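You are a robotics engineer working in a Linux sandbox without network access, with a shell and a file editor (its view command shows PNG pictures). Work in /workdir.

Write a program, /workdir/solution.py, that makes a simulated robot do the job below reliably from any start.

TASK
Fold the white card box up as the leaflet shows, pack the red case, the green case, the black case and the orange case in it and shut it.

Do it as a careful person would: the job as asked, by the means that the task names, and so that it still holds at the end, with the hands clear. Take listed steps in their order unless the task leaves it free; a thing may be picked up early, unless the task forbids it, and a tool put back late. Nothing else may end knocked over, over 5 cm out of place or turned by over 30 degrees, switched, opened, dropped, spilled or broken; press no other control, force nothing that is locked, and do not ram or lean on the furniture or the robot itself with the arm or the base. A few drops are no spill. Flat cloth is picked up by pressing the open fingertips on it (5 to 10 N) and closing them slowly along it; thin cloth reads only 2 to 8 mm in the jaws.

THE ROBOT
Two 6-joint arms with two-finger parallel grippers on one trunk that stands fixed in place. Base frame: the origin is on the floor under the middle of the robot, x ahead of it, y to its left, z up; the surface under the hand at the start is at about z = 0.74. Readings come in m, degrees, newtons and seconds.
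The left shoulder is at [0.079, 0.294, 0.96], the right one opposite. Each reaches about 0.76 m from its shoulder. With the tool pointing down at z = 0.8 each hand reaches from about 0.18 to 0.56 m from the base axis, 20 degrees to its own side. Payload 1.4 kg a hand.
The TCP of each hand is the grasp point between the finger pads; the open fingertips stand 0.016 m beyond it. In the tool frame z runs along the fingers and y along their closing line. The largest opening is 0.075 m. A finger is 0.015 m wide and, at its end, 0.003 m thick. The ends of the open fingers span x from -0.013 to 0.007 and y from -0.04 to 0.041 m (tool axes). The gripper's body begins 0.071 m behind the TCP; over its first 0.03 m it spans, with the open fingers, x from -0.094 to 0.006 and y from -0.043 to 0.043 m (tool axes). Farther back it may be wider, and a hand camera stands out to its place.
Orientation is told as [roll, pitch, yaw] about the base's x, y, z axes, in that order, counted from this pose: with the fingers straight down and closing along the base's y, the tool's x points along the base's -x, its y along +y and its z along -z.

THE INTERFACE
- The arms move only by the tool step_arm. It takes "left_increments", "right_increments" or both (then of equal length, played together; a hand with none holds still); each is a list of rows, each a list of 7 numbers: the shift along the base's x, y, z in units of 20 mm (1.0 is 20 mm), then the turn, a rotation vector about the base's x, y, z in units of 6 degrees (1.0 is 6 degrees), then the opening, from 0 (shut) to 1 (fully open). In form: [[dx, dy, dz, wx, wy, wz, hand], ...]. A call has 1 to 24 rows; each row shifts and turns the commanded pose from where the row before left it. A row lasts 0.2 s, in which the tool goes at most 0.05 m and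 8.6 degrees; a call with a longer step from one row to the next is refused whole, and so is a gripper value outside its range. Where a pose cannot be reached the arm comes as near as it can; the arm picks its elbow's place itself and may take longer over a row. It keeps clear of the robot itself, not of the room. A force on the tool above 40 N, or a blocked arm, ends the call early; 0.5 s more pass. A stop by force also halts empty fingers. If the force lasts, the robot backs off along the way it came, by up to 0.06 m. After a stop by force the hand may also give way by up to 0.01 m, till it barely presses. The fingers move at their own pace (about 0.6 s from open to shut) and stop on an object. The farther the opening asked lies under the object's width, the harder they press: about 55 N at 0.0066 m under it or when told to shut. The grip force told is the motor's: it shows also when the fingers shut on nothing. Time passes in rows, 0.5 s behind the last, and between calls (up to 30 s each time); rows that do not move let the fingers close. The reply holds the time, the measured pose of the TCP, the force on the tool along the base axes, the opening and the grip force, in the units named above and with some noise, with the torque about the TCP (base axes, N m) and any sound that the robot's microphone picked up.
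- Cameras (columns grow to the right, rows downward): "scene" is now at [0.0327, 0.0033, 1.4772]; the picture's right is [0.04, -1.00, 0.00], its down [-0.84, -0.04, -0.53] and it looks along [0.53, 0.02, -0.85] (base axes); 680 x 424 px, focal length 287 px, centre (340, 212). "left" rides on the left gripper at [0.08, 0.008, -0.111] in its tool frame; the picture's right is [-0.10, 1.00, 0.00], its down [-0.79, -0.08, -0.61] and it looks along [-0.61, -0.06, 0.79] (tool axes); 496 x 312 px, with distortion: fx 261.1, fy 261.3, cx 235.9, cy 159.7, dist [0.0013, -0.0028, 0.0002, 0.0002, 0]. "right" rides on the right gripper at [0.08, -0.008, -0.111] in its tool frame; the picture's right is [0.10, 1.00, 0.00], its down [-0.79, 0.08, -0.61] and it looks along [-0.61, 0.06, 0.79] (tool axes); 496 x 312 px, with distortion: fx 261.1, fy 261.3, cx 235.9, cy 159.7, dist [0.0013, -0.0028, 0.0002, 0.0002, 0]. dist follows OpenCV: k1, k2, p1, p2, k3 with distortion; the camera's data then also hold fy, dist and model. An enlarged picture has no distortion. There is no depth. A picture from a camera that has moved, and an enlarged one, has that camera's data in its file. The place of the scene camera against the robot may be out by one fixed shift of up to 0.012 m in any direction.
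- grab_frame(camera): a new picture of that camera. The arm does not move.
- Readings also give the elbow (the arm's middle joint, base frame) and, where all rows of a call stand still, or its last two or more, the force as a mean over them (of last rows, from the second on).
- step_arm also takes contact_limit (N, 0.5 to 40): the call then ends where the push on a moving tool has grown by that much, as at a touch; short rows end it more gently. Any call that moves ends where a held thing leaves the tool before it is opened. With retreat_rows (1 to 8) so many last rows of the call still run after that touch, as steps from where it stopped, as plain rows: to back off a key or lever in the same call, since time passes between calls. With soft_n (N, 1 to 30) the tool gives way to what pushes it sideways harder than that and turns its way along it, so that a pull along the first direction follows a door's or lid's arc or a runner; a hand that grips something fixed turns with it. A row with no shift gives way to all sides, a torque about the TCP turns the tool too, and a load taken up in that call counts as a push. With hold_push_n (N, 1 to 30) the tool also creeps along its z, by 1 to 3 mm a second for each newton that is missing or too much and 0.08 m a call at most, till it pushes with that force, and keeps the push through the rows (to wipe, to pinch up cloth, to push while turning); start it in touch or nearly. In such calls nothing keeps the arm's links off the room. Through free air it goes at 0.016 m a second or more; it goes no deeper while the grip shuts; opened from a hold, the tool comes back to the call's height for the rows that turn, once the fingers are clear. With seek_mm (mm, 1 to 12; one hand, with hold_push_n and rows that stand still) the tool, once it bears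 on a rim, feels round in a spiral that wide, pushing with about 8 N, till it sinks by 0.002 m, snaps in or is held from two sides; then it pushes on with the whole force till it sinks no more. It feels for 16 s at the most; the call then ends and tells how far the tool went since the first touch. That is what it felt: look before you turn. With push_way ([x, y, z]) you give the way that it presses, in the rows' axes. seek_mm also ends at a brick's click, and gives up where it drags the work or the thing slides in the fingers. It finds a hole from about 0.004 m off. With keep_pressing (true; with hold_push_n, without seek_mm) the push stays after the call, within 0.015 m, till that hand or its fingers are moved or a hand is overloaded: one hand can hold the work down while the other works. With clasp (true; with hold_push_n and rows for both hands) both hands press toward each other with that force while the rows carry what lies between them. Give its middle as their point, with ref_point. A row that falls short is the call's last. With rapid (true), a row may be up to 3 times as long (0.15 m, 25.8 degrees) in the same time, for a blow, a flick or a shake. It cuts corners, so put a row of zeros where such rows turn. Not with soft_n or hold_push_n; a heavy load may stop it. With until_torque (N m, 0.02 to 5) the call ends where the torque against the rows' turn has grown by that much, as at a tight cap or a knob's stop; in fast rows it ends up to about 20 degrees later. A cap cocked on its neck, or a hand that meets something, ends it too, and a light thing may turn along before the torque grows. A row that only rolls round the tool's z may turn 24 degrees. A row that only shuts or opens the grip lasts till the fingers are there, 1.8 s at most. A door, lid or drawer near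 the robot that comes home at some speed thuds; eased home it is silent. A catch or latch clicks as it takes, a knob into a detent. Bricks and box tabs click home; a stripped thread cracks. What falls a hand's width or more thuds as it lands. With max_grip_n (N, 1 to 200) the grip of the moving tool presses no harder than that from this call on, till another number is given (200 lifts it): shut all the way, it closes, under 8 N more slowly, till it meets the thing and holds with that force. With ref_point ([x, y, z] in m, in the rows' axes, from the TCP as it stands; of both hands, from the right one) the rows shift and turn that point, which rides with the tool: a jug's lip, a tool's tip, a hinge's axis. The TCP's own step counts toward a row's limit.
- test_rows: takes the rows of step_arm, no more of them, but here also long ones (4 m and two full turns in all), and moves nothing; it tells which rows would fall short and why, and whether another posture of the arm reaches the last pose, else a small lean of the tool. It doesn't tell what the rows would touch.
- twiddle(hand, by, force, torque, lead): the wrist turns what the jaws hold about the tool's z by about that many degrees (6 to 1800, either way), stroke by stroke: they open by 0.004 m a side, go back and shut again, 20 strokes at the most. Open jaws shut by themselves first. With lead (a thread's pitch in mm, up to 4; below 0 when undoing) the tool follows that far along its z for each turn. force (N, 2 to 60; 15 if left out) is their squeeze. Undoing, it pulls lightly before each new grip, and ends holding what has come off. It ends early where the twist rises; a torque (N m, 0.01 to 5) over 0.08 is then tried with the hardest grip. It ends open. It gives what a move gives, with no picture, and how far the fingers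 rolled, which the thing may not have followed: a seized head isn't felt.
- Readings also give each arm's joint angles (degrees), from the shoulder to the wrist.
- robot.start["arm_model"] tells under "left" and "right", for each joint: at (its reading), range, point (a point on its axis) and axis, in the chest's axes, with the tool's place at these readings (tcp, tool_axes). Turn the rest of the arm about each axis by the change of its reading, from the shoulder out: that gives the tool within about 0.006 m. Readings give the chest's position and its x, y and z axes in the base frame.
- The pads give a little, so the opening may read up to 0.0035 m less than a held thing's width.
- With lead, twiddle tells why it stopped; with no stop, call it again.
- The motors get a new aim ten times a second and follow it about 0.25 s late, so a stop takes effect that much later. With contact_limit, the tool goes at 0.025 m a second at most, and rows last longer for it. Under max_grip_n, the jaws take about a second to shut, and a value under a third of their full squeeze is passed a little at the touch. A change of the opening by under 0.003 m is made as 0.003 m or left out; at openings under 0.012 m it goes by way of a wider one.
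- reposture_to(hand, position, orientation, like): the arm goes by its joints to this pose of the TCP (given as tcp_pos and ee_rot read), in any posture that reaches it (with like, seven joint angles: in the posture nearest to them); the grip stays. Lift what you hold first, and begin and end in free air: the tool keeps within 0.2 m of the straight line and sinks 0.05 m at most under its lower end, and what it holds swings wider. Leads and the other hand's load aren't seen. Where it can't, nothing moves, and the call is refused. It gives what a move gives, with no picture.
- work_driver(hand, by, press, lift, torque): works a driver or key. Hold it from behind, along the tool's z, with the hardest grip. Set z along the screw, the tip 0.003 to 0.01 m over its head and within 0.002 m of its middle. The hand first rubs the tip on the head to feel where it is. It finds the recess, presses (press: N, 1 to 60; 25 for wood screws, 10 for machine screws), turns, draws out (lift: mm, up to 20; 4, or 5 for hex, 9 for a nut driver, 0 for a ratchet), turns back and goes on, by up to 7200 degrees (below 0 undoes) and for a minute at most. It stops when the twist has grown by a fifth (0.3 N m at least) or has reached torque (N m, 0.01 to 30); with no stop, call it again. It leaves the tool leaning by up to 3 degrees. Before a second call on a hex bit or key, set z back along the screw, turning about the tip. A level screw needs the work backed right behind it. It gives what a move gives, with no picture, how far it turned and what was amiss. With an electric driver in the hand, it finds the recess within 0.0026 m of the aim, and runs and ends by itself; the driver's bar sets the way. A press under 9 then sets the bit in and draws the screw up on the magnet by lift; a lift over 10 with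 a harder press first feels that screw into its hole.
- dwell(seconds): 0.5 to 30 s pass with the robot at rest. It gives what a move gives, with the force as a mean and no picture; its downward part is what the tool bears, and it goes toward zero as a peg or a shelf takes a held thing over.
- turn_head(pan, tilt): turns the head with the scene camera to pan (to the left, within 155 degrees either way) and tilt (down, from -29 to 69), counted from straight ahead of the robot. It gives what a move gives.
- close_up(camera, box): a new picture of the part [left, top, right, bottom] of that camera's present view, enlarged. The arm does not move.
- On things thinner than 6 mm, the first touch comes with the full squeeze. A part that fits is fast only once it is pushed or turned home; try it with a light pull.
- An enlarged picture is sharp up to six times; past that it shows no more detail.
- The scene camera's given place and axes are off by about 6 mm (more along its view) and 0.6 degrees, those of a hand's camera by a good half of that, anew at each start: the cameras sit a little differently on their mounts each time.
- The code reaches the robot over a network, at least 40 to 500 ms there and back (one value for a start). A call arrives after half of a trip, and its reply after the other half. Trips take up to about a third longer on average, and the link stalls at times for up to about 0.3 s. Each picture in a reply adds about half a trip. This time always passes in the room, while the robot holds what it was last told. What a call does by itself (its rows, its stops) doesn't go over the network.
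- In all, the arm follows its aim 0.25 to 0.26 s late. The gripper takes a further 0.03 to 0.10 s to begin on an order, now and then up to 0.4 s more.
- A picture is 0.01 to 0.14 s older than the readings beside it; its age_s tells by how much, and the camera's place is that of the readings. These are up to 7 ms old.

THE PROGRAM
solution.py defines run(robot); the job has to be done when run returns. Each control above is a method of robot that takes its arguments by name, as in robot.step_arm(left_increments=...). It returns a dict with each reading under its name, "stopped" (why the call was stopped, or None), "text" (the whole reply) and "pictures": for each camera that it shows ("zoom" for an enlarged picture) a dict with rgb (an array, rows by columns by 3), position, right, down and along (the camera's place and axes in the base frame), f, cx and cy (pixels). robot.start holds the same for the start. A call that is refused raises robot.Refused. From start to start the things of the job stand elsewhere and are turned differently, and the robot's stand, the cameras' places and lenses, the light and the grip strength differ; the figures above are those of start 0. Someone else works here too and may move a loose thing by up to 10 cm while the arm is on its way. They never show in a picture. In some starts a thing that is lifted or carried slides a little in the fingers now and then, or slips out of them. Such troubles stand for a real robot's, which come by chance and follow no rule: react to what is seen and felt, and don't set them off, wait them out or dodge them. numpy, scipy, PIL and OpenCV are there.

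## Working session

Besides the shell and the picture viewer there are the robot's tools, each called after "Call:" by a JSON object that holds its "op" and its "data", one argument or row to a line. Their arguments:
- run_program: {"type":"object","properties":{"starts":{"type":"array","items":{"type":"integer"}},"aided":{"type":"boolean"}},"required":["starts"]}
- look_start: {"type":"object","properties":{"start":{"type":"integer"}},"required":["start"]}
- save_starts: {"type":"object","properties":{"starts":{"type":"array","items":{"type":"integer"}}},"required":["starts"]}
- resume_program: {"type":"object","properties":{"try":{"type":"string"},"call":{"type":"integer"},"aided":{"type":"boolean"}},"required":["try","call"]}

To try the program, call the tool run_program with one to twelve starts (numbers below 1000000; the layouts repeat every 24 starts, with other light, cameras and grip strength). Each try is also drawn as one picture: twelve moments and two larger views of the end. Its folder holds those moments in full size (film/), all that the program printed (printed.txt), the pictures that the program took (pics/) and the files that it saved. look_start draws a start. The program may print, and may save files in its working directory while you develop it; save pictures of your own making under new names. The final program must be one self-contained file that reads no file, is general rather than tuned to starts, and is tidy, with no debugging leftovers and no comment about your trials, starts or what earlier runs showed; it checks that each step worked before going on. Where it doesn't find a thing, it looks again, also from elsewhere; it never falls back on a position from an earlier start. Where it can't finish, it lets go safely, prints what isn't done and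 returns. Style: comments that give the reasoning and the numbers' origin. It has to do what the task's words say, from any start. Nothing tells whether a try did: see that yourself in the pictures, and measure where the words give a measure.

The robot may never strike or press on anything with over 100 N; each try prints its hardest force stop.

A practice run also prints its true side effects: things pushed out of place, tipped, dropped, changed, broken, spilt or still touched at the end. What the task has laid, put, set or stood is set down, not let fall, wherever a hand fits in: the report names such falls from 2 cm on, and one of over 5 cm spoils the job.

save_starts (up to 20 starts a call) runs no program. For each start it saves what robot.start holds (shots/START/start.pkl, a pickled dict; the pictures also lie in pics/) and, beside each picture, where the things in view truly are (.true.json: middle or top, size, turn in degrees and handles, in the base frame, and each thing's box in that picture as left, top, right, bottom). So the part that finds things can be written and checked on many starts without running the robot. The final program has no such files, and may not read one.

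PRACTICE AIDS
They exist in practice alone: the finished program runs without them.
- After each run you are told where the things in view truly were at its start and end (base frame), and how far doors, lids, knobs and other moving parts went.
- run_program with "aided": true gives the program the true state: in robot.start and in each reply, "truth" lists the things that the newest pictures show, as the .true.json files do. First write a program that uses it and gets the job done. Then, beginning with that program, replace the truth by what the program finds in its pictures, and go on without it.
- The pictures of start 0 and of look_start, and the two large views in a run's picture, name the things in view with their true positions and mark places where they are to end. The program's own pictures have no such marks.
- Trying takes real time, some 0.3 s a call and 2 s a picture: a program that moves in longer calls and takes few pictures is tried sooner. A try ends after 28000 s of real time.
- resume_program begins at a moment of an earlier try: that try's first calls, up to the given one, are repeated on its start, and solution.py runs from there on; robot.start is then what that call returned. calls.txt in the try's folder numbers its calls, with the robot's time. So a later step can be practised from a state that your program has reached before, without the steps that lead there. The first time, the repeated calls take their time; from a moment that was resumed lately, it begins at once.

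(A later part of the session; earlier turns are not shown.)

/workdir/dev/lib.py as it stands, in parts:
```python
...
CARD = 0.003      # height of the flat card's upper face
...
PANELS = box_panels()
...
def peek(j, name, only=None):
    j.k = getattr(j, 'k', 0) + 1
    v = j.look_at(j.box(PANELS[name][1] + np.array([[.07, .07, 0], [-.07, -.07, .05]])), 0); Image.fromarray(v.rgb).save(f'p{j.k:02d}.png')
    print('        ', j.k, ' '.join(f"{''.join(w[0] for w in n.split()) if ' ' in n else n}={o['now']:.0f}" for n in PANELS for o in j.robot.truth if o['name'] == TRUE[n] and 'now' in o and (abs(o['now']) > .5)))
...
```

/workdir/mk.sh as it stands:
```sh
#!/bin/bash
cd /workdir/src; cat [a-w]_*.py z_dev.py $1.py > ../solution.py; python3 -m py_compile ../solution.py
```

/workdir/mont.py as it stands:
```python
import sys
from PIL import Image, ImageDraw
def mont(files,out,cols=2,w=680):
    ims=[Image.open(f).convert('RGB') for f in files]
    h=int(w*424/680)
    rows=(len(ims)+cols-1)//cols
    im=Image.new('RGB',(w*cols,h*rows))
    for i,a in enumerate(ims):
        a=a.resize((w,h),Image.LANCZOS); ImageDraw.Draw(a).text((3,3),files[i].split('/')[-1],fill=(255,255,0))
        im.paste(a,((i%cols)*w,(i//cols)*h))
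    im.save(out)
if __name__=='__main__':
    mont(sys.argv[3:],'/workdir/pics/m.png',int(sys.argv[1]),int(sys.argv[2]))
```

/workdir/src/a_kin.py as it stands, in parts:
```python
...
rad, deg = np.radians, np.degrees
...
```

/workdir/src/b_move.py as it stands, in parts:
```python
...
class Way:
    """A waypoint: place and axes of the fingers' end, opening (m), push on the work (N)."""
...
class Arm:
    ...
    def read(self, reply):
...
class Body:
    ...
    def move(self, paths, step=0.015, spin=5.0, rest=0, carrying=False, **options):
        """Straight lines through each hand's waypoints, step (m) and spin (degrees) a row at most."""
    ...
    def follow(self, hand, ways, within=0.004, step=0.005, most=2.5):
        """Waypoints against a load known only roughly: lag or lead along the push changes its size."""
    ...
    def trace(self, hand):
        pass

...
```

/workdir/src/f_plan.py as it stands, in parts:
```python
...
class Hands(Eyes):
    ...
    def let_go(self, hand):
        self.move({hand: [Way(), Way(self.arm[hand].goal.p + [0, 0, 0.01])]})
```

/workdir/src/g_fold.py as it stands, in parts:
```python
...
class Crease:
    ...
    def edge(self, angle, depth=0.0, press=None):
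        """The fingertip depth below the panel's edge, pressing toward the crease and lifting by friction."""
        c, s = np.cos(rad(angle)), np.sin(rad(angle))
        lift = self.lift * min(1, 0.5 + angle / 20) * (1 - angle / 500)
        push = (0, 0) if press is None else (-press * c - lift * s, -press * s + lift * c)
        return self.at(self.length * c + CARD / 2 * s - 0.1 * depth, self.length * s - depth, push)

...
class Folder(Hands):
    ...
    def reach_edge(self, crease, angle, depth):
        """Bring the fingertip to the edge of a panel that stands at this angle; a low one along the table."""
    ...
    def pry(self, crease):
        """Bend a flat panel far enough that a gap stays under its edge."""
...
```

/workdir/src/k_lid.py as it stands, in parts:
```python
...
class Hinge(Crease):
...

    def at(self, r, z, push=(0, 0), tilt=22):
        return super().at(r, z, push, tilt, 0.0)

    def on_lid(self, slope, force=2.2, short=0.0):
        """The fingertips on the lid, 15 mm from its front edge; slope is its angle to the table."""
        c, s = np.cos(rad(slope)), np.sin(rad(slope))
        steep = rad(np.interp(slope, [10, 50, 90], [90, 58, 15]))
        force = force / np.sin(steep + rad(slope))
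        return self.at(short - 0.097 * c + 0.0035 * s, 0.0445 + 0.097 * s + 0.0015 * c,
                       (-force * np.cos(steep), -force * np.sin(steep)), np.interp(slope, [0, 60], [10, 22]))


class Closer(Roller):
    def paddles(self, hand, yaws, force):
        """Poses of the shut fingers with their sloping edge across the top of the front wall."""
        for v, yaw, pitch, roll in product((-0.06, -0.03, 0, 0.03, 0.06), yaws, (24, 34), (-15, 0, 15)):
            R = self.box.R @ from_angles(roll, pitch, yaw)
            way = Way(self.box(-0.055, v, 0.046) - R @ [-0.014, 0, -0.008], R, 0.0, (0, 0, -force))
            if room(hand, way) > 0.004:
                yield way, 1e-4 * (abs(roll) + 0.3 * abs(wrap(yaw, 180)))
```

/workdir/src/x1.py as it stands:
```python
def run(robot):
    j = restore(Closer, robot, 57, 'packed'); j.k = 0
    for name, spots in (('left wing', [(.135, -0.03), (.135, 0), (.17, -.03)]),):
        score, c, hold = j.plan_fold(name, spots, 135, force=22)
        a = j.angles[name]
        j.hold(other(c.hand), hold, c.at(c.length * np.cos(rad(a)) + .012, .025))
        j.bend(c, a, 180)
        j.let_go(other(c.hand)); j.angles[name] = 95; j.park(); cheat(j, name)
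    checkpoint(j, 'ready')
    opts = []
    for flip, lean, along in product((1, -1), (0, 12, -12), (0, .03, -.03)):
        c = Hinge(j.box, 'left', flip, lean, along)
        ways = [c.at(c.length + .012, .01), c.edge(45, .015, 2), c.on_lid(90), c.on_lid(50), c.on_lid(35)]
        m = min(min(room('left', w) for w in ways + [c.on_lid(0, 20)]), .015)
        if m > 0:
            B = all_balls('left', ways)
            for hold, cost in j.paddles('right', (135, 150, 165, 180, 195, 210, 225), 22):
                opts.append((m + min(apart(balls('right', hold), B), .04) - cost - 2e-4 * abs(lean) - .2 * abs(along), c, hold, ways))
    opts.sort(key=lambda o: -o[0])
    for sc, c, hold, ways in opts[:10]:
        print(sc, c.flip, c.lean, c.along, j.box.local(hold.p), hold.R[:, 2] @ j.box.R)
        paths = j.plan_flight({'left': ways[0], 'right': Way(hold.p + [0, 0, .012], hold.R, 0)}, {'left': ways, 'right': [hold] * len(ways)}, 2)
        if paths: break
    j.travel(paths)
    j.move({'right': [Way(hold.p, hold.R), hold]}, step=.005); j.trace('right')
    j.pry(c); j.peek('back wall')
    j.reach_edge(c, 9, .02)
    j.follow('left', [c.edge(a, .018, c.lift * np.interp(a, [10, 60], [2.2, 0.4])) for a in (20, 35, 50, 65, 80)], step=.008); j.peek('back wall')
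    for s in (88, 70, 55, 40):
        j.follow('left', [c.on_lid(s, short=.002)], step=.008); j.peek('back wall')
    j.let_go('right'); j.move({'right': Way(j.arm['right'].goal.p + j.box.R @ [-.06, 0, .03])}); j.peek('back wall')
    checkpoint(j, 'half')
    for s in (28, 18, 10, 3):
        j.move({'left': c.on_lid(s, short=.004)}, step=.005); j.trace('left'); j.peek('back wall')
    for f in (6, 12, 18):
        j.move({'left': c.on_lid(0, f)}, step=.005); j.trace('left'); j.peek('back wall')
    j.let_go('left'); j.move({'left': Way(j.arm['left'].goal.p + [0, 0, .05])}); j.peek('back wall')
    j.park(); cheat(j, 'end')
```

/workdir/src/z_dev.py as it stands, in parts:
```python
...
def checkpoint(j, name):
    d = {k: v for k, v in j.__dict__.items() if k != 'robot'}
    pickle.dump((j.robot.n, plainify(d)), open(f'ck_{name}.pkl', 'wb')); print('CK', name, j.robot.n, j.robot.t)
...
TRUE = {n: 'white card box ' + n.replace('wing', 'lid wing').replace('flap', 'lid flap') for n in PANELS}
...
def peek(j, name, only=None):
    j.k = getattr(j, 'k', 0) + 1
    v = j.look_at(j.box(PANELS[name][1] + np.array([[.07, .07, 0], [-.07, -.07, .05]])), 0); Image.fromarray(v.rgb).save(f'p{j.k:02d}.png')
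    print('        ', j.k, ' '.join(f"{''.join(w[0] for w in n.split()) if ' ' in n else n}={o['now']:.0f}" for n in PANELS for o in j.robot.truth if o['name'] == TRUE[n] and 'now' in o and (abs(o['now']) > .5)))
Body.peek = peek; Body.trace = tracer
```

Call:
{"op": "resume_program", "data": {
  "try": "057_start11",
  "call": 483,
  "aided": true
}}

```text
start 11: the program ran to its end; ended at 1077 s after 78 calls; force stops 0; side effects: none; picture: runs/058_start11/film.png
truly, at the start (base frame, m): white card box middle [0.408, -0.022, 0.741], turned -95.0 degrees; red case middle [0.374, 0.252, 0.749], turned 41.0 degrees; white card box inside top [0.41, -0.022, 0.743], turned -95.0 degrees; green case middle [0.328, 0.166, 0.749], turned -9.0 degrees; black case middle [0.371, -0.205, 0.749], turned 134.0 degrees; orange case middle [0.516, -0.233, 0.749], turned -113.0 degrees; white card box left front ear middle [0.332, 0.093, 0.741], turned to -0.0 degrees (shut 90.0, open 0.0); white card box left side middle [0.417, 0.086, 0.741], turned to 0.0 degrees (shut 90.0, open 0.0); white card box wall top middle [0.3, -0.013, 0.741], turned to -0.0 degrees (shut 90.0, open 0.0); white card box right front ear middle [0.315, -0.123, 0.741], turned to -0.0 degrees (shut 90.0, open 0.0); white card box front wall middle [0.325, -0.015, 0.741], turned to -0.0 degrees (shut 90.0, open 0.0); white card box inner wall middle [0.276, -0.011, 0.741], turned to 0.0 degrees (shut 90.0, open 0.0); white card box right side middle [0.4, -0.13, 0.741], turned to 0.0 degrees (shut 90.0, open 0.0); white card box left back ear middle [0.499, 0.079, 0.741], turned to 0.0 degrees (shut 90.0, open 0.0); slim brass core middle [0.34, -0.33, 0.751], turned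 -90.0 degrees; white card box back wall middle [0.491, -0.028, 0.741], turned to -0.0 degrees (shut 90.0, open 0.0)
truly, at the end (base frame, m): white card box middle [0.361, 0.029, 0.742], turned -2.0 degrees; red case middle [0.393, 0.057, 0.752], turned -94.0 degrees; white card box inside top [0.361, 0.031, 0.743], turned -2.0 degrees; green case middle [0.333, 0.061, 0.752], turned -94.0 degrees; black case middle [0.33, 0.017, 0.752], turned 87.0 degrees; orange case middle [0.389, 0.007, 0.752], turned -4.0 degrees; stout brass core middle [0.34, -0.39, 0.751], turned -90.0 degrees; slim brass core middle [0.34, -0.33, 0.751], turned -90.0 degrees; pressure plate middle [0.325, -0.5, 0.744], turned -90.0 degrees; white card box lid flap middle [0.37, 0.244, 0.762], turned to 96.4 degrees (shut 90.0, open 0.0); yellow mould half middle [0.43, -0.36, 0.748], turned -90.0 degrees; white card box left lid wing middle [0.287, 0.196, 0.759], turned to 92.5 degrees (shut 90.0, open 0.0); mould clamp middle [0.46, -0.5, 0.776], turned -90.0 degrees; thumb nut middle [0.34, -0.615, 0.747], turned -90.0 degrees; white card box lid middle [0.368, 0.19, 0.743], turned to 1.9 degrees (shut 90.0, open 0.0); brass sprue bush middle [0.52, -0.36, 0.762], turned -90.0 degrees
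truly, parts that move: white card box left front ear turns from 90 (shut) to 0 (open) degrees: -0 at the start, -0 to 90.5 on the way, 89.5 at the end; white card box left side turns from 90 (shut) to 0 (open) degrees: 0 at the start, 0 to 89.4 on the way, 89.4 at the end; white card box wall top turns from 90 (shut) to 0 (open) degrees: -0 at the start, -0 to 91.4 on the way, 91.4 at the end; white card box right front ear turns from 90 (shut) to 0 (open) degrees: -0 at the start, -0 to -0 on the way, -0 at the end; white card box front wall turns from 90 (shut) to 0 (open) degrees: -0 at the start, -0 to 90.6 on the way, 89.3 at the end; white card box inner wall turns from 90 (shut) to 0 (open) degrees: 0 at the start, 0 to 97.4 on the way, 87.6 at the end; white card box right side turns from 90 (shut) to 0 (open) degrees: 0 at the start, 0 to 89.4 on the way, 89.4 at the end; white card box left back ear turns from 90 (shut) to 0 (open) degrees: 0 at the start, 0 to 80.2 on the way, 80.2 at the end
 -0.] push [0. 0. 0.] load [ 0.  -0.3  1.5] 0.4
    l [129.  -2. 124.] miss [ 1. -2. -1.] push [0. 0. 0.] load [ 0.5 -0.2  1.1] 0.4
    l [ 90.  -0. 137.] miss [ 1. -0.  0.] push [-0.2  0.  -0. ] load [ 0.8 -0.   1.1] 0.4
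         3 fw=91 wt=91 iw=88 lid=2 ls=89 lfe=90 lbe=80 rs=89 rbe=79
    l [ 59.  -2. 141.] miss [-5. -2.  0.] push [-2.2  0.  -0.7] load [ 1.4 -0.1  1.1] 0.4
         4 fw=91 wt=91 iw=88 lid=2 ls=89 lfe=90 lbe=80 rs=89 rbe=79
    l [ 28.  -2. 134.] miss [-5. -2. -1.] push [-1.8  0.  -1.4] load [ 0.7 -0.   1.2] 0.4
    l [ 32.  -3. 133.] miss [-2. -3. -2.] push [-0.5  0.  -0.4] load [ 0.3 -0.3  0.5] 0.4
         5 fw=91 wt=91 iw=88 lid=2 ls=89 lfe=90 lbe=80 rs=89 rbe=79
    l [  8.  -1. 121.] miss [-2. -1. -3.] push [-1.4  0.  -1.8] load [ 0.6 -0.1  1. ] 0.4
         6 fw=91 wt=91 iw=88 lid=2 ls=89 lfe=90 lbe=80 rs=89 rbe=79
    l [ -9.  -3. 102.] miss [-0. -3. -5.] push [-0.9  0.  -2.1] load [ 0.9 -0.3  2. ] 0.4
    l [ -9.  -4. 104.] miss [-1. -4. -3.] push [-0.3  0.  -0.6] load [ 0.6 -0.3  1.6] 0.4
         7 fw=91 wt=91 iw=88 lid=2 ls=89 lfe=90 lbe=80 rs=89 rbe=79
         8 fw=89 wt=91 iw=88 lid=2 ls=89 lfe=90 lbe=80 rs=89 rbe=79
CK half 540 1052.2
    l [-16.  -1.  85.] miss [ 2. -1. -5.] push [-0.6  0.  -2.2] load [ 0.7 -0.2  2.1] 0.4
         9 fw=89 wt=91 iw=88 lid=2 ls=89 lfe=90 lbe=80 rs=89 rbe=79
    l [-21.  -1.  69.] miss [ 5. -1. -6.] push [-0.3  0.  -2.2] load [ 0.6 -0.3  1.4] 0.4
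         10 fw=89 wt=91 iw=88 lid=2 ls=89 lfe=90 lbe=80 rs=89 rbe=79
    l [-24.  -2.  56.] miss [ 5. -2. -6.] push [-0.   0.  -2.2] load [ 0.5 -0.3  1.8] 0.4
         11 fw=89 wt=91 iw=88 lid=2 ls=89 lfe=90 lbe=80 rs=89 rbe=79
    l [-25.  -2.  44.] miss [ 6. -2. -6.] push [-0.   0.  -2.2] load [ 0.9 -0.3  2. ] 0.4
         12 fw=89 wt=91 iw=88 lid=2 ls=89 lfe=90 lbe=80 rs=89 rbe=79
    l [-23.   1.  28.] miss [ 12.   1. -17.] push [-0.  0. -6.] load [ 0.7 -0.3  2. ] 0.4
         13 fw=89 wt=91 iw=88 lid=2 ls=89 lfe=90 lbe=80 rs=89 rbe=79
    l [-15.   4.  14.] miss [ 20.   4. -31.] push [ -0.   0. -12.] load [ 0.7 -0.4  4.3] 0.4
         14 fw=89 wt=91 iw=88 lid=2 ls=89 lfe=90 lbe=80 rs=89 rbe=79
    l [-14.   5.  12.] miss [ 21.   5. -33.] push [ -0.   0. -18.] load [ 0.1 -0.5  9.3] 0.4
         15 fw=89 wt=91 iw=88 lid=2 ls=89 lfe=90 lbe=80 rs=89 rbe=79
         16 fw=89 wt=91 iw=88 lid=2 ls=89 lfe=90 lbe=80 rs=89 rbe=79
> end 1076 (0.3651, 0.0328, 88.3 deg) 0 ls=90 lfe=90 rs=90 rfe=90 rbe=79 fw=90 wt=90 iw=90 lbe=80 flap=96 lw=92 lid=2 rw=95
```

```bash
cd /workdir && head -32 runs/058_start11/printed.txt | cut -c1-110; python3 mont.py 2 680 runs/058_start11/p0[23].png
```

```text
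    l [175.  65.  24.] miss [ 2. -7.  0.] push [-0.  -3.2  0. ] load [0.7 3.  1.6] 44.6
    l [175.  55.  27.] miss [ 2. -6.  0.] push [-0.  -3.6 -0.1] load [0.7 3.6 1.5] 44.6
    l [174.  53.  25.] miss [ 1. -0.  0.] push [-0.  -2.3 -1. ] load [0.8 3.2 4.1] 44.6
    l [174.  47.  21.] miss [1. 1. 0.] push [-0.  -1.7 -1.8] load [0.6 2.4 4. ] 44.6
    l [174.  41.  14.] miss [ 1. -0. -0.] push [-0.  -1.1 -2.7] load [0.6 1.8 5.1] 44.6
         1 iw=97 flap=96 ls=89 lbe=80 lw=172 rs=89 rbe=79 rw=96
> left wing 1001 (0.3651, 0.0328, 88.3 deg) 0 ls=90 lfe=90 rs=90 rfe=90 rbe=79 fw=90 wt=90 iw=90 lbe=80 flap=9
CK ready 505 1001.1
0.05215 1 0 0 [-0.04  0.04  0.05] [ 0.56  0.2  -0.8 ]
    r [-40.  44.  49.] miss [2. 4. 1.] push [  0.   0. -22.] load [ 1.2  0.4 22.8] 0.0
  pry 5.6450000000000005 -0.7149175298529764 [160.65  -1.93] [ 6.02 -0.03  1.63]
      12 [155.96  34.42] 13 [6.35 0.14 0.76]
      18 [151.09  49.03] 18 [ 6.   -0.09  1.24]
      24 [144.19  64.41] 24 [ 5.44 -0.13  0.94]
      30 [118.43  81.42] 31 [ 0.76 -0.06 -0.15]
         2 fw=91 wt=90 iw=89 lid=1 flap=96 ls=89 lfe=90 lbe=80 lw=92 rw=96
    l [206.  -1.  38.] miss [-3. -1.  3.] push [-2.8  0.   0.4] load [2.9 0.2 1.7] 0.4
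    l [182.  -1.  74.] miss [-8. -1.  1.] push [-1.7  0.   0. ] load [ 0.  -0.2  0.5] 0.4
    l [187.  -2.  74.] miss [-4. -2.  2.] push [-0.1  0.   0. ] load [-0.2 -0.1  1.5] 0.4
    l [162.  -1. 103.] miss [-1. -1. -0.] push [0. 0. 0.] load [ 0.  -0.3  1.5] 0.4
    l [129.  -2. 124.] miss [ 1. -2. -1.] push [0. 0. 0.] load [ 0.5 -0.2  1.1] 0.4
    l [ 90.  -0. 137.] miss [ 1. -0.  0.] push [-0.2  0.  -0. ] load [ 0.8 -0.   1.1] 0.4
         3 fw=91 wt=91 iw=88 lid=2 ls=89 lfe=90 lbe=80 rs=89 rbe=79
    l [ 59.  -2. 141.] miss [-5. -2.  0.] push [-2.2  0.  -0.7] load [ 1.4 -0.1  1.1] 0.4
         4 fw=91 wt=91 iw=88 lid=2 ls=89 lfe=90 lbe=80 rs=89 rbe=79
    l [ 28.  -2. 134.] miss [-5. -2. -1.] push [-1.8  0.  -1.4] load [ 0.7 -0.   1.2] 0.4
    l [ 32.  -3. 133.] miss [-2. -3. -2.] push [-0.5  0.  -0.4] load [ 0.3 -0.3  0.5] 0.4
         5 fw=91 wt=91 iw=88 lid=2 ls=89 lfe=90 lbe=80 rs=89 rbe=79
    l [  8.  -1. 121.] miss [-2. -1. -3.] push [-1.4  0.  -1.8] load [ 0.6 -0.1  1. ] 0.4
         6 fw=91 wt=91 iw=88 lid=2 ls=89 lfe=90 lbe=80 rs=89 rbe=79
    l [ -9.  -3. 102.] miss [-0. -3. -5.] push [-0.9  0.  -2.1] load [ 0.9 -0.3  2. ] 0.4
    l [ -9.  -4. 104.] miss [-1. -4. -3.] push [-0.3  0.  -0.6] load [ 0.6 -0.3  1.6] 0.4
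```

View /workdir/pics/m.png

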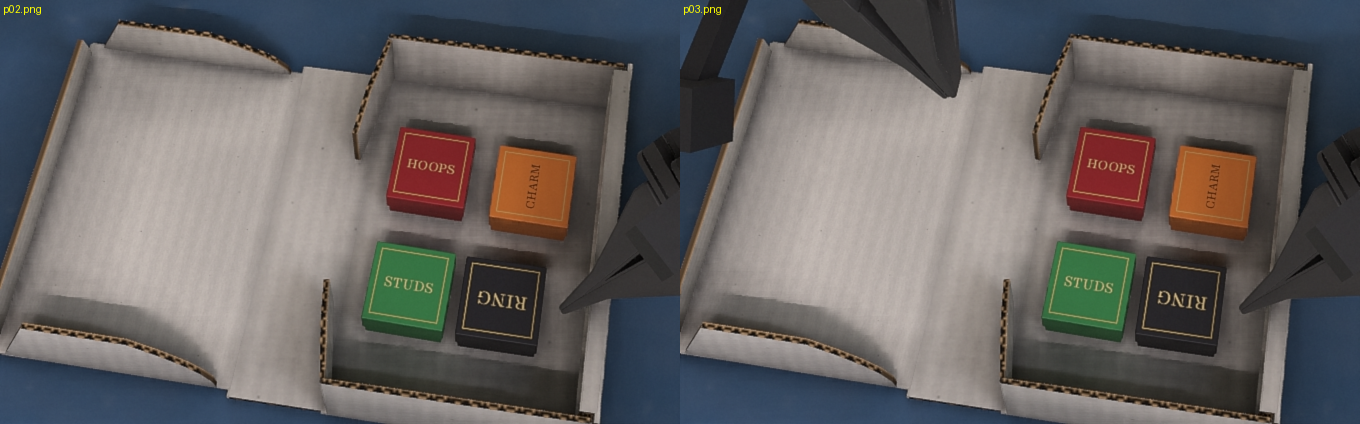

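```bash
cd /workdir && python3 - <<'E'
s=open('src/k_lid.py').read()
s=s.replace('''    def on_lid(self''','''    def on_flap(self, angle, gap):
        """The fingers astride the flap, 25 mm deep, with the back wall raised by angle."""
        bend = min(0.7 * angle, 11)
        slope = rad(angle + bend + 95 - min(angle / 3, 10))
        r, z = sum(length * np.array([np.cos(a), np.sin(a)]) for length, a in ((0.043, rad(angle)), (0.112, rad(angle + bend)), (0.008, slope)))
        lift = self.lift * min(angle / 14, 1)
        way = self.at(r, z + CARD / 2, (-lift * np.sin(rad(angle)), lift * np.cos(rad(angle))), 90 - deg(slope))
        way.gap = gap
        return way

    def on_lid(self''')
open('src/k_lid.py','w').write(s)
s=open('src/x1.py').read()
a=s.index("    for name, spots"); b=s.index("    opts = []")
s=s[:a]+s[b:]
s=s.replace("57, 'packed'","58, 'ready'")
s=s.replace("ways = [c.at(c.length + .012, .01), ","ways = [c.on_flap(0, .035), c.on_flap(33, 0), c.at(c.length + .012, .01), ")
s=s.replace("    j.pry(c); j.peek('back wall')\n","""    j.move({'left': Way(gap=0)}, rest=4, max_grip_n=15); j.trace('left')
    j.move({'left': [c.on_flap(a, 0) for a in (8, 16, 25, 33)]}, step=.008, spin=3, rest=1); j.trace('left'); j.peek('back wall')
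    j.move({'left': [c.on_flap(a, 0) for a in (22, 10)]}, step=.008, spin=3)
    w = c.on_flap(10, .035); w.push *= 0
    j.move({'left': [w, w, w, Way(w.p - .04 * w.R[:, 2])]}); j.peek('back wall')
    j.move({'left': [c.at(c.length + .015, .085)]})
""")
s=s.replace("j.reach_edge(c, 9, .02)","j.reach_edge(c, 10, .02)")
open('src/x1.py','w').write(s)
E
./mk.sh x1 && python3 dev/fake.py 2>&1 | grep -v '^    ' | tail
```

```text
0.05215 1 0 0 [-0.04  0.04  0.05] [ 0.56  0.2  -0.8 ]
CK half 531 52.099999999999994
```

Call:
{"op": "resume_program", "data": {
  "try": "058_start11",
  "call": 505,
  "aided": true
}}

```text
start 11: the program ran to its end; ended at 1080 s after 51 calls; force stops 0; side effects: none; picture: runs/059_start11/film.png
truly, at the start (base frame, m): white card box middle [0.408, -0.022, 0.741], turned -95.0 degrees; red case middle [0.374, 0.252, 0.749], turned 41.0 degrees; white card box inside top [0.41, -0.022, 0.743], turned -95.0 degrees; green case middle [0.328, 0.166, 0.749], turned -9.0 degrees; black case middle [0.371, -0.205, 0.749], turned 134.0 degrees; orange case middle [0.516, -0.233, 0.749], turned -113.0 degrees; white card box left front ear middle [0.332, 0.093, 0.741], turned to -0.0 degrees (shut 90.0, open 0.0); white card box left side middle [0.417, 0.086, 0.741], turned to 0.0 degrees (shut 90.0, open 0.0); white card box wall top middle [0.3, -0.013, 0.741], turned to -0.0 degrees (shut 90.0, open 0.0); white card box right front ear middle [0.315, -0.123, 0.741], turned to -0.0 degrees (shut 90.0, open 0.0); white card box front wall middle [0.325, -0.015, 0.741], turned to -0.0 degrees (shut 90.0, open 0.0); white card box inner wall middle [0.276, -0.011, 0.741], turned to 0.0 degrees (shut 90.0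, open 0.0); white card box right side middle [0.4, -0.13, 0.741], turned to 0.0 degrees (shut 90.0, open 0.0); white card box left back ear middle [0.499, 0.079, 0.741], turned to 0.0 degrees (shut 90.0, open 0.0); slim brass core middle [0.34, -0.33, 0.751], turned -90.0 degrees; white card box back wall middle [0.491, -0.028, 0.741], turned to -0.0 degrees (shut 90.0, open 0.0)
truly, at the end (base frame, m): white card box middle [0.361, 0.029, 0.741], turned -3.0 degrees; red case middle [0.394, 0.057, 0.752], turned -94.0 degrees; white card box inside top [0.361, 0.031, 0.743], turned -3.0 degrees; green case middle [0.333, 0.061, 0.752], turned -94.0 degrees; black case middle [0.328, 0.017, 0.752], turned 87.0 degrees; orange case middle [0.389, 0.007, 0.752], turned -3.0 degrees; stout brass core middle [0.34, -0.39, 0.751], turned -90.0 degrees; slim brass core middle [0.34, -0.33, 0.751], turned -90.0 degrees; pressure plate middle [0.325, -0.5, 0.744], turned -90.0 degrees; white card box lid flap middle [0.37, 0.226, 0.813], turned to 90.1 degrees (shut 90.0, open 0.0); yellow mould half middle [0.43, -0.36, 0.748], turned -90.0 degrees; white card box left lid wing middle [0.287, 0.183, 0.787], turned to 92.5 degrees (shut 90.0, open 0.0); white card box lid middle [0.368, 0.184, 0.772], turned to 21.8 degrees (shut 90.0, open 0.0); mould clamp middle [0.46, -0.5, 0.776], turned -90.0 degrees; thumb nut middle [0.34, -0.615, 0.747], turned -90.0 degrees; brass sprue bush middle [0.52, -0.36, 0.762], turned -90.0 degrees
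truly, parts that move: white card box left front ear turns from 90 (shut) to 0 (open) degrees: -0 at the start, -0 to 90.6 on the way, 89.5 at the end; white card box left side turns from 90 (shut) to 0 (open) degrees: 0 at the start, 0 to 89.6 on the way, 89.6 at the end; white card box wall top turns from 90 (shut) to 0 (open) degrees: -0 at the start, -0 to 92.7 on the way, 92.7 at the end; white card box right front ear turns from 90 (shut) to 0 (open) degrees: -0 at the start, -0 to -0 on the way, -0 at the end; white card box front wall turns from 90 (shut) to 0 (open) degrees: -0 at the start, -0 to 90.6 on the way, 89.3 at the end; white card box inner wall turns from 90 (shut) to 0 (open) degrees: 0 at the start, 0 to 97.4 on the way, 86.4 at the end; white card box right side turns from 90 (shut) to 0 (open) degrees: 0 at the start, 0 to 89.6 on the way, 89.6 at the end; white card box left back ear turns from 90 (shut) to 0 (open) degrees: 0 at the start, 0 to 81.4 on the way, 80.8 at the end
 [0. 0. 2.] push [-2.1  0.   0. ] load [2.9 0.2 1.8] 0.0
    l [162.  -0. 104.] miss [-1. -0.  0.] push [-1.6  0.  -0. ] load [1.5 0.1 0.2] 0.0
    l [131.  -1. 124.] miss [ 3. -1. -2.] push [-1.1  0.   0. ] load [ 1.4 -0.3 -0.3] 0.0
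    l [ 87.  -1. 139.] miss [-2. -1.  1.] push [-1.5  0.  -0.4] load [1.4 0.1 0.3] 0.0
         3 fw=90 wt=93 iw=86 lid=22 flap=90 ls=90 lfe=90 lbe=81 rs=90 rw=96
    l [ 58.  -1. 144.] miss [-6. -1.  3.] push [-2.2  0.  -0.7] load [1.2 0.  0.6] 0.0
         4 fw=90 wt=93 iw=86 bw=6 lid=22 ls=90 lfe=90 lbe=81 rs=90 rbe=80
    l [ 29.  -2. 136.] miss [-5. -2.  0.] push [-1.8  0.  -1.4] load [ 0.7 -0.1  0.7] 0.0
         5 fw=90 wt=93 iw=86 bw=6 lid=22 ls=90 lfe=90 lbe=81 rs=90 rbe=80
    l [  9.  -1. 123.] miss [-2. -1. -2.] push [-1.4  0.  -1.8] load [ 1.  -0.1  1.2] 0.0
         6 fw=90 wt=93 iw=86 bw=6 lid=22 ls=90 lfe=90 lbe=81 rs=90 rbe=80
    l [ -8.  -2. 105.] miss [ 1. -2. -3.] push [-0.9  0.  -2.1] load [ 0.8 -0.2  1.3] 0.0
         7 fw=90 wt=93 iw=86 bw=6 lid=22 ls=90 lfe=90 lbe=81 rs=90 rbe=80
         8 fw=89 wt=93 iw=86 bw=6 lid=22 ls=90 lfe=90 lbe=81 rs=90 rbe=80
CK half 535 1055.2
    l [-17.  -2.  88.] miss [ 2. -2. -4.] push [-0.6  0.  -2.2] load [ 0.8 -0.3  1.9] 0.0
         9 fw=89 wt=93 iw=86 bw=6 lid=22 ls=90 lfe=90 lbe=81 rs=90 rbe=80
    l [-22.  -3.  73.] miss [ 4. -3. -3.] push [-0.3  0.  -2.2] load [ 0.9 -0.4  2.2] 0.0
         10 fw=89 wt=93 iw=86 bw=6 lid=22 ls=90 lfe=90 lbe=81 rs=90 rbe=80
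    l [-24.  -2.  59.] miss [ 5. -2. -4.] push [-0.   0.  -2.2] load [ 0.9 -0.4  2.9] 0.0
         11 fw=89 wt=93 iw=86 bw=6 lid=22 ls=90 lfe=90 lbe=81 rs=90 rbe=80
    l [-25.  -0.  47.] miss [ 6. -0. -4.] push [-0.   0.  -2.2] load [ 0.5 -0.2  1.7] 0.0
         12 fw=89 wt=93 iw=86 bw=6 lid=22 ls=90 lfe=90 lbe=81 rs=90 rbe=80
    l [-23.   2.  32.] miss [ 12.   2. -14.] push [-0.  0. -6.] load [ 0.8 -0.3  2.2] 0.0
         13 fw=89 wt=93 iw=86 bw=6 lid=22 ls=90 lfe=90 lbe=81 rs=90 rbe=80
    l [-14.   5.  17.] miss [ 21.   5. -29.] push [ -0.   0. -12.] load [ 0.5 -0.4  2.7] 0.0
         14 fw=89 wt=93 iw=86 bw=6 lid=22 ls=90 lfe=90 lbe=81 rs=90 rbe=80
    l [-9.  8.  9.] miss [ 26.   8. -37.] push [ -0.   0. -18.] load [ 0.2 -0.4  6.6] 0.0
         15 fw=89 wt=93 iw=86 bw=6 lid=22 ls=90 lfe=90 lbe=81 rs=90 rbe=80
         16 fw=89 wt=93 iw=86 bw=6 lid=22 ls=90 lfe=90 lbe=81 rs=90 rbe=80
> end 1080 (0.3651, 0.0328, 87.3 deg) 0 ls=90 lfe=90 rs=90 rfe=90 rbe=79 fw=90 wt=90 iw=90 lbe=80 flap=90 lw=92 lid=22 rw=95
```

```bash
cd /workdir && head -12 runs/059_start11/printed.txt | cut -c1-110; python3 mont.py 2 680 runs/059_start11/p0[13].png
```

```text
0.05215 1 0 0 [-0.04  0.04  0.05] [ 0.56  0.2  -0.8 ]
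    r [-40.  44.  49.] miss [2. 4. 2.] push [  0.   0. -22.] load [ 1.2  0.3 22.9] 0.0
    l [217.   1.   8.] miss [ 2.  1. -2.] push [0. 0. 0.] load [ 0.4  0.1 -1.4] 2.5
    l [176.  -0. 112.] miss [ 3. -0.  3.] push [-0.7  0.   1.1] load [ 0.9 -0.2 -0.1] 2.5
         1 fw=91 wt=91 iw=88 lid=19 flap=86 ls=89 lfe=91 lbe=80 lw=92 rw=96
         2 fw=90 wt=92 iw=88 lid=4 flap=90 ls=89 lfe=90 lbe=80 lw=92 rw=96
    l [209.   1.  39.] miss [0. 1. 3.] push [-2.8  0.   0.4] load [3.6 0.2 2.1] 0.0
    l [191.   0.  75.] miss [0. 0. 2.] push [-2.1  0.   0. ] load [2.9 0.2 1.8] 0.0
    l [162.  -0. 104.] miss [-1. -0.  0.] push [-1.6  0.  -0. ] load [1.5 0.1 0.2] 0.0
    l [131.  -1. 124.] miss [ 3. -1. -2.] push [-1.1  0.   0. ] load [ 1.4 -0.3 -0.3] 0.0
    l [ 87.  -1. 139.] miss [-2. -1.  1.] push [-1.5  0.  -0.4] load [1.4 0.1 0.3] 0.0
         3 fw=90 wt=93 iw=86 lid=22 flap=90 ls=90 lfe=90 lbe=81 rs=90 rw=96
```

View /workdir/pics/m.png

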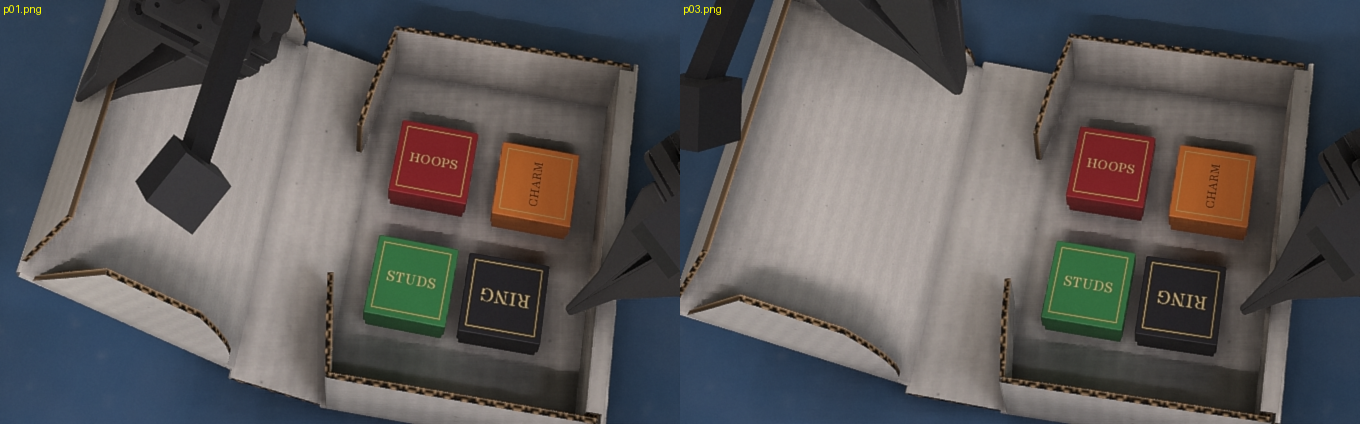

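```bash
cd /workdir && python3 - <<'E'
s=open('src/k_lid.py').read()
s=s.replace("tilt=22):","tilt=32):")
s=s.replace("bend = min(0.7 * angle, 11)\n        slope = rad(angle + bend + 95 - min(angle / 3, 10))","bend = 0.6 * angle\n        slope = rad(angle + bend + 97)")
a=s.index("    def on_lid(self"); b=s.index("class Closer")
s=s[:a]+'''    def path(self, table):
        return [self.at(r / 1000, z / 1000, (-inward, -down)) for r, z, inward, down in table]

    RAISE = [(150, 28, 3, -0.7), (128, 50, 2.2, 0), (102, 58, 1.8, 0), (72, 60, 1.6, 0)]
    STAND = [(48, 60, 3, 0), (28, 60, 3.8, 0), (10, 60, 4, 0), (-6, 60, 4.5, 0)]

    def on_lid(self, slope, reach, short=0.0, more=0.0):
        """The fingertips on the lid, reach from its crease; slope is the lid's angle to the table."""
        c, s = np.cos(rad(slope)), np.sin(rad(slope))
        inward = 0.08 / 0.043
        down = max(0.155 - inward * reach * s, 0) / (reach * c) + more
        return self.at(short - reach * c + 0.0035 * s, 0.0445 + reach * s + 0.0015 * c,
                       (-max(inward, 0.22 / (0.043 + reach * s) * (slope > 45)), -down), np.interp(slope, [0, 60], [10, 32]))


'''+s[b:]
open('src/k_lid.py','w').write(s)
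s=open('src/x1.py').read()
s=s.replace("c.on_flap(33, 0), c.at(c.length + .012, .01), c.edge(45, .015, 2), c.on_lid(90), c.on_lid(50), c.on_lid(35)]","c.on_flap(28, 0), c.at(c.length + .012, .01), c.path(c.STAND)[-1], c.on_lid(45, .07), c.on_lid(35, .07)]").replace("c.on_lid(0, 20)","c.on_lid(0, .07, 0, 20)")
s=s.replace("(8, 16, 25, 33)","(7, 14, 21, 28)").replace("(22, 10)","(18, 8)").replace("w = c.on_flap(10, .035)","w = c.on_flap(8, .035)")
a=s.index("    j.reach_edge(c, 10"); b=s.index("    j.let_go('left'); j.move")
s=s[:a]+'''    j.move({'left': [c.at(.175, .03), c.at(.172, .007), c.at(.158, .007, (-1.5, 0))]}, step=.008); j.peek('back wall')
    j.move({'left': c.path(c.RAISE)}, step=.008); j.trace('left'); j.peek('back wall')
    for w in c.path(c.STAND):
        j.follow('left', [w], step=.006); j.peek('back wall')
    for s, r in ((58, .04), (48, .07), (38, .073)):
        j.move({'left': [c.on_lid(s, r)]}, step=.006); j.trace('left'); j.peek('back wall')
    j.let_go('right'); j.move({'right': Way(j.arm['right'].goal.p + j.box.R @ [-.06, 0, .03])}); j.peek('back wall')
    checkpoint(j, 'half')
    for s, sh in ((26, .004), (18, .006), (10, .005), (3, .001)):
        j.move({'left': c.on_lid(s, .075, sh)}, step=.005); j.trace('left'); j.peek('back wall')
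    for f in (5, 10, 16):
        j.move({'left': c.on_lid(0, .075, 0, f)}, step=.005); j.trace('left'); j.peek('back wall')
'''+s[b:]
open('src/x1.py','w').write(s)
s=open('src/z_dev.py').read()
s=s.replace('''if o['name'] == TRUE[n] and 'now' in o and (abs(o['now']) > .5)))''','''if o['name'] == TRUE[n] and 'now' in o and (abs(o['now']) > .5) and n in getattr(j, 'only', PANELS)))''')
open('src/z_dev.py','w').write(s)
E
sed -i "s/j.k = 0$/j.k = 0; j.only = ('back wall', 'lid', 'flap', 'left wing', 'right wing', 'left back ear')/" src/x1.py; ./mk.sh x1 && python3 dev/fake.py 2>&1 | grep -v '^    ' | tail
```

```text
0.0502 1 12 0 [-0.04  0.07  0.05] [ 0.6   0.05 -0.8 ]
CK half 529 50.900000000000006
```

Call:
{"op": "resume_program", "data": {
  "try": "058_start11",
  "call": 505,
  "aided": true
}}

```text
start 11: the program ran to its end; ended at 1081 s after 55 calls; force stops 0; side effects: none; picture: runs/060_start11/film.png
truly, at the start (base frame, m): white card box middle [0.408, -0.022, 0.741], turned -95.0 degrees; red case middle [0.374, 0.252, 0.749], turned 41.0 degrees; white card box inside top [0.41, -0.022, 0.743], turned -95.0 degrees; green case middle [0.328, 0.166, 0.749], turned -9.0 degrees; black case middle [0.371, -0.205, 0.749], turned 134.0 degrees; orange case middle [0.516, -0.233, 0.749], turned -113.0 degrees; white card box left front ear middle [0.332, 0.093, 0.741], turned to -0.0 degrees (shut 90.0, open 0.0); white card box left side middle [0.417, 0.086, 0.741], turned to 0.0 degrees (shut 90.0, open 0.0); white card box wall top middle [0.3, -0.013, 0.741], turned to -0.0 degrees (shut 90.0, open 0.0); white card box right front ear middle [0.315, -0.123, 0.741], turned to -0.0 degrees (shut 90.0, open 0.0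); white card box front wall middle [0.325, -0.015, 0.741], turned to -0.0 degrees (shut 90.0, open 0.0); white card box inner wall middle [0.276, -0.011, 0.741], turned to 0.0 degrees (shut 90.0, open 0.0); white card box right side middle [0.4, -0.13, 0.741], turned to 0.0 degrees (shut 90.0, open 0.0); white card box left back ear middle [0.499, 0.079, 0.741], turned to 0.0 degrees (shut 90.0, open 0.0); slim brass core middle [0.34, -0.33, 0.751], turned -90.0 degrees; white card box back wall middle [0.491, -0.028, 0.741], turned to -0.0 degrees (shut 90.0, open 0.0)
truly, at the end (base frame, m): white card box middle [0.364, 0.007, 0.741], turned -8.0 degrees; red case middle [0.401, 0.01, 0.752], turned -114.0 degrees; white card box inside top [0.365, 0.009, 0.743], turned -8.0 degrees; green case middle [0.33, 0.02, 0.752], turned -79.0 degrees; black case middle [0.335, -0.018, 0.752], turned 100.0 degrees; orange case middle [0.387, -0.025, 0.752], turned -24.0 degrees; stout brass core middle [0.34, -0.39, 0.751], turned -90.0 degrees; slim brass core middle [0.34, -0.33, 0.751], turned -90.0 degrees; pressure plate middle [0.325, -0.5, 0.744], turned -90.0 degrees; yellow mould half middle [0.43, -0.36, 0.748], turned -90.0 degrees; mould clamp middle [0.46, -0.5, 0.776], turned -90.0 degrees; thumb nut middle [0.34, -0.615, 0.747], turned -90.0 degrees; brass sprue bush middle [0.52, -0.36, 0.762], turned -90.0 degrees; bush block middle [0.52, -0.36, 0.75], turned -90.0 degrees; white card box left lid wing middle [0.296, 0.088, 0.823], turned to 102.0 degrees (shut 90.0, open 0.0); white card box lid middle [0.376, 0.094, 0.823], turned to 62.8 degrees (shut 90.0, open 0.0)
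truly, parts that move: white card box left front ear turns from 90 (shut) to 0 (open) degrees: -0 at the start, -0 to 90.7 on the way, 89.5 at the end; white card box left side turns from 90 (shut) to 0 (open) degrees: 0 at the start, 0 to 90.8 on the way, 90.8 at the end; white card box wall top turns from 90 (shut) to 0 (open) degrees: -0 at the start, -0 to 93.9 on the way, 93.5 at the end; white card box right front ear turns from 90 (shut) to 0 (open) degrees: -0 at the start, -0 to -0 on the way, -0 at the end; white card box front wall turns from 90 (shut) to 0 (open) degrees: -0 at the start, -0 to 90.7 on the way, 89.3 at the end; white card box inner wall turns from 90 (shut) to 0 (open) degrees: 0 at the start, 0 to 97.4 on the way, 85.6 at the end; white card box right side turns from 90 (shut) to 0 (open) degrees: 0 at the start, 0 to 0 on the way, 0 at the end; white card box left back ear turns from 90 (shut) to 0 (open) degrees: 0 at the start, 0 to 132.5 on the way, 86.3 at the end
 [138. -10.  63.] miss [ 4. -4.  2.] push [-1.6  0.   0. ] load [ 2.9 -0.1  0.5] 0.0
         4 bw=18 lid=47 flap=95 lw=92 rw=96
    l [110.  -8.  65.] miss [-1. -2.  4.] push [-3.  0.  0.] load [3.6 0.1 1.3] 0.0
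         5 bw=19 lid=64 flap=95 lw=92 rw=96
    l [85. -7. 66.] miss [-5. -1.  5.] push [-3.8  0.   0. ] load [3.4 0.3 1.3] 0.0
         6 bw=19 lid=88 flap=95 lw=92 rw=96
    l [ 82. -11.  64.] miss [10. -5.  3.] push [-4.  0.  0.] load [9.4 1.  6. ] 0.0
    l [ 77. -15.  65.] miss [ 5. -9.  4.] push [-6.8  0.   0. ] load [9.9 0.1 3. ] 0.0
    l [ 71. -18.  69.] miss [ -1. -12.   8.] push [-8.2  0.   0. ] load [ 9.6 -0.4  2.4] 0.0
         7 bw=30 lid=85 flap=95 lw=93 rw=97
    l [ 54. -17.  72.] miss [ -3. -11.  11.] push [-4.5  0.   0. ] load [6.5 0.  4.2] 0.0
         8 bw=45 lid=82 flap=95 lw=108 rw=109
    l [ 53. -16.  74.] miss [  9. -10.  -6.] push [-2.9  0.  -4.3] load [ 4.1 -1.5  2.9] 0.0
         9 bw=45 lid=82 flap=95 lw=108 rw=110
    l [27. -9. 95.] miss [ 9. -3. -3.] push [-2.3  0.  -1.2] load [ 4.8 -0.1  2.5] 0.0
         10 bw=55 lid=77 flap=95 lw=114 rw=116
    l [14. -7. 91.] miss [ 7. -1. -1.] push [-1.9  0.  -1.2] load [4.2 0.2 3.2] 0.0
         11 bw=62 lid=78 flap=95 lbe=132 lw=126 rw=127
         12 bw=62 lid=78 flap=95 lbe=131 lw=126 rw=127
CK half 539 1056.2
    l [-3. -7. 86.] miss [-3. -1.  6.] push [-1.9  0.  -1.4] load [3.1 0.9 5.6] 0.0
         13 bw=63 lid=82 flap=95 lbe=132 lw=134 rw=134
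    l [-9. -7. 78.] miss [-6. -1.  8.] push [-1.9  0.  -1.6] load [1.9 0.7 4.5] 0.0
         14 bw=63 lid=89 flap=95 lbe=132 lw=141 rw=141
    l [-14.  -6.  68.] miss [-8. -0.  8.] push [-1.9  0.  -1.8] load [1.7 0.9 5. ] 0.0
         15 bw=64 lid=96 flap=95 lbe=132 lw=151 rw=151
    l [-18.  -5.  60.] miss [-6.  1.  9.] push [-1.9  0.  -2. ] load [2.4 1.1 6.4] 0.0
         16 bw=65 lid=101 flap=95 lbe=132 lw=163 rw=163
    l [-20.  -5.  53.] miss [-7.  0.  5.] push [-1.9  0.  -7.1] load [1.6 0.7 9.1] 0.0
         17 bw=66 lid=106 flap=95 lbe=132 lw=172 rw=172
    l [-20.  -5.  52.] miss [-7.  1.  5.] push [ -1.9   0.  -12.1] load [ 1.9  0.8 14.6] 0.0
         18 bw=66 lid=106 flap=95 lbe=132 lw=172 rw=172
    l [-21.  -5.  51.] miss [-7.  1.  4.] push [ -1.9   0.  -18.1] load [ 1.7  0.7 20.1] 0.0
         19 bw=66 lid=106 flap=95 lbe=132 lw=172 rw=172
         20 bw=54 lid=84 flap=95 lbe=129 lw=127 rw=127
> end 1081 (0.3681, 0.0108, 82.3 deg) 0 ls=90 lfe=90 rs=90 rfe=90 rbe=79 fw=90 wt=90 iw=90 lbe=80 flap=96 lw=102 lid=63 rw=95
```

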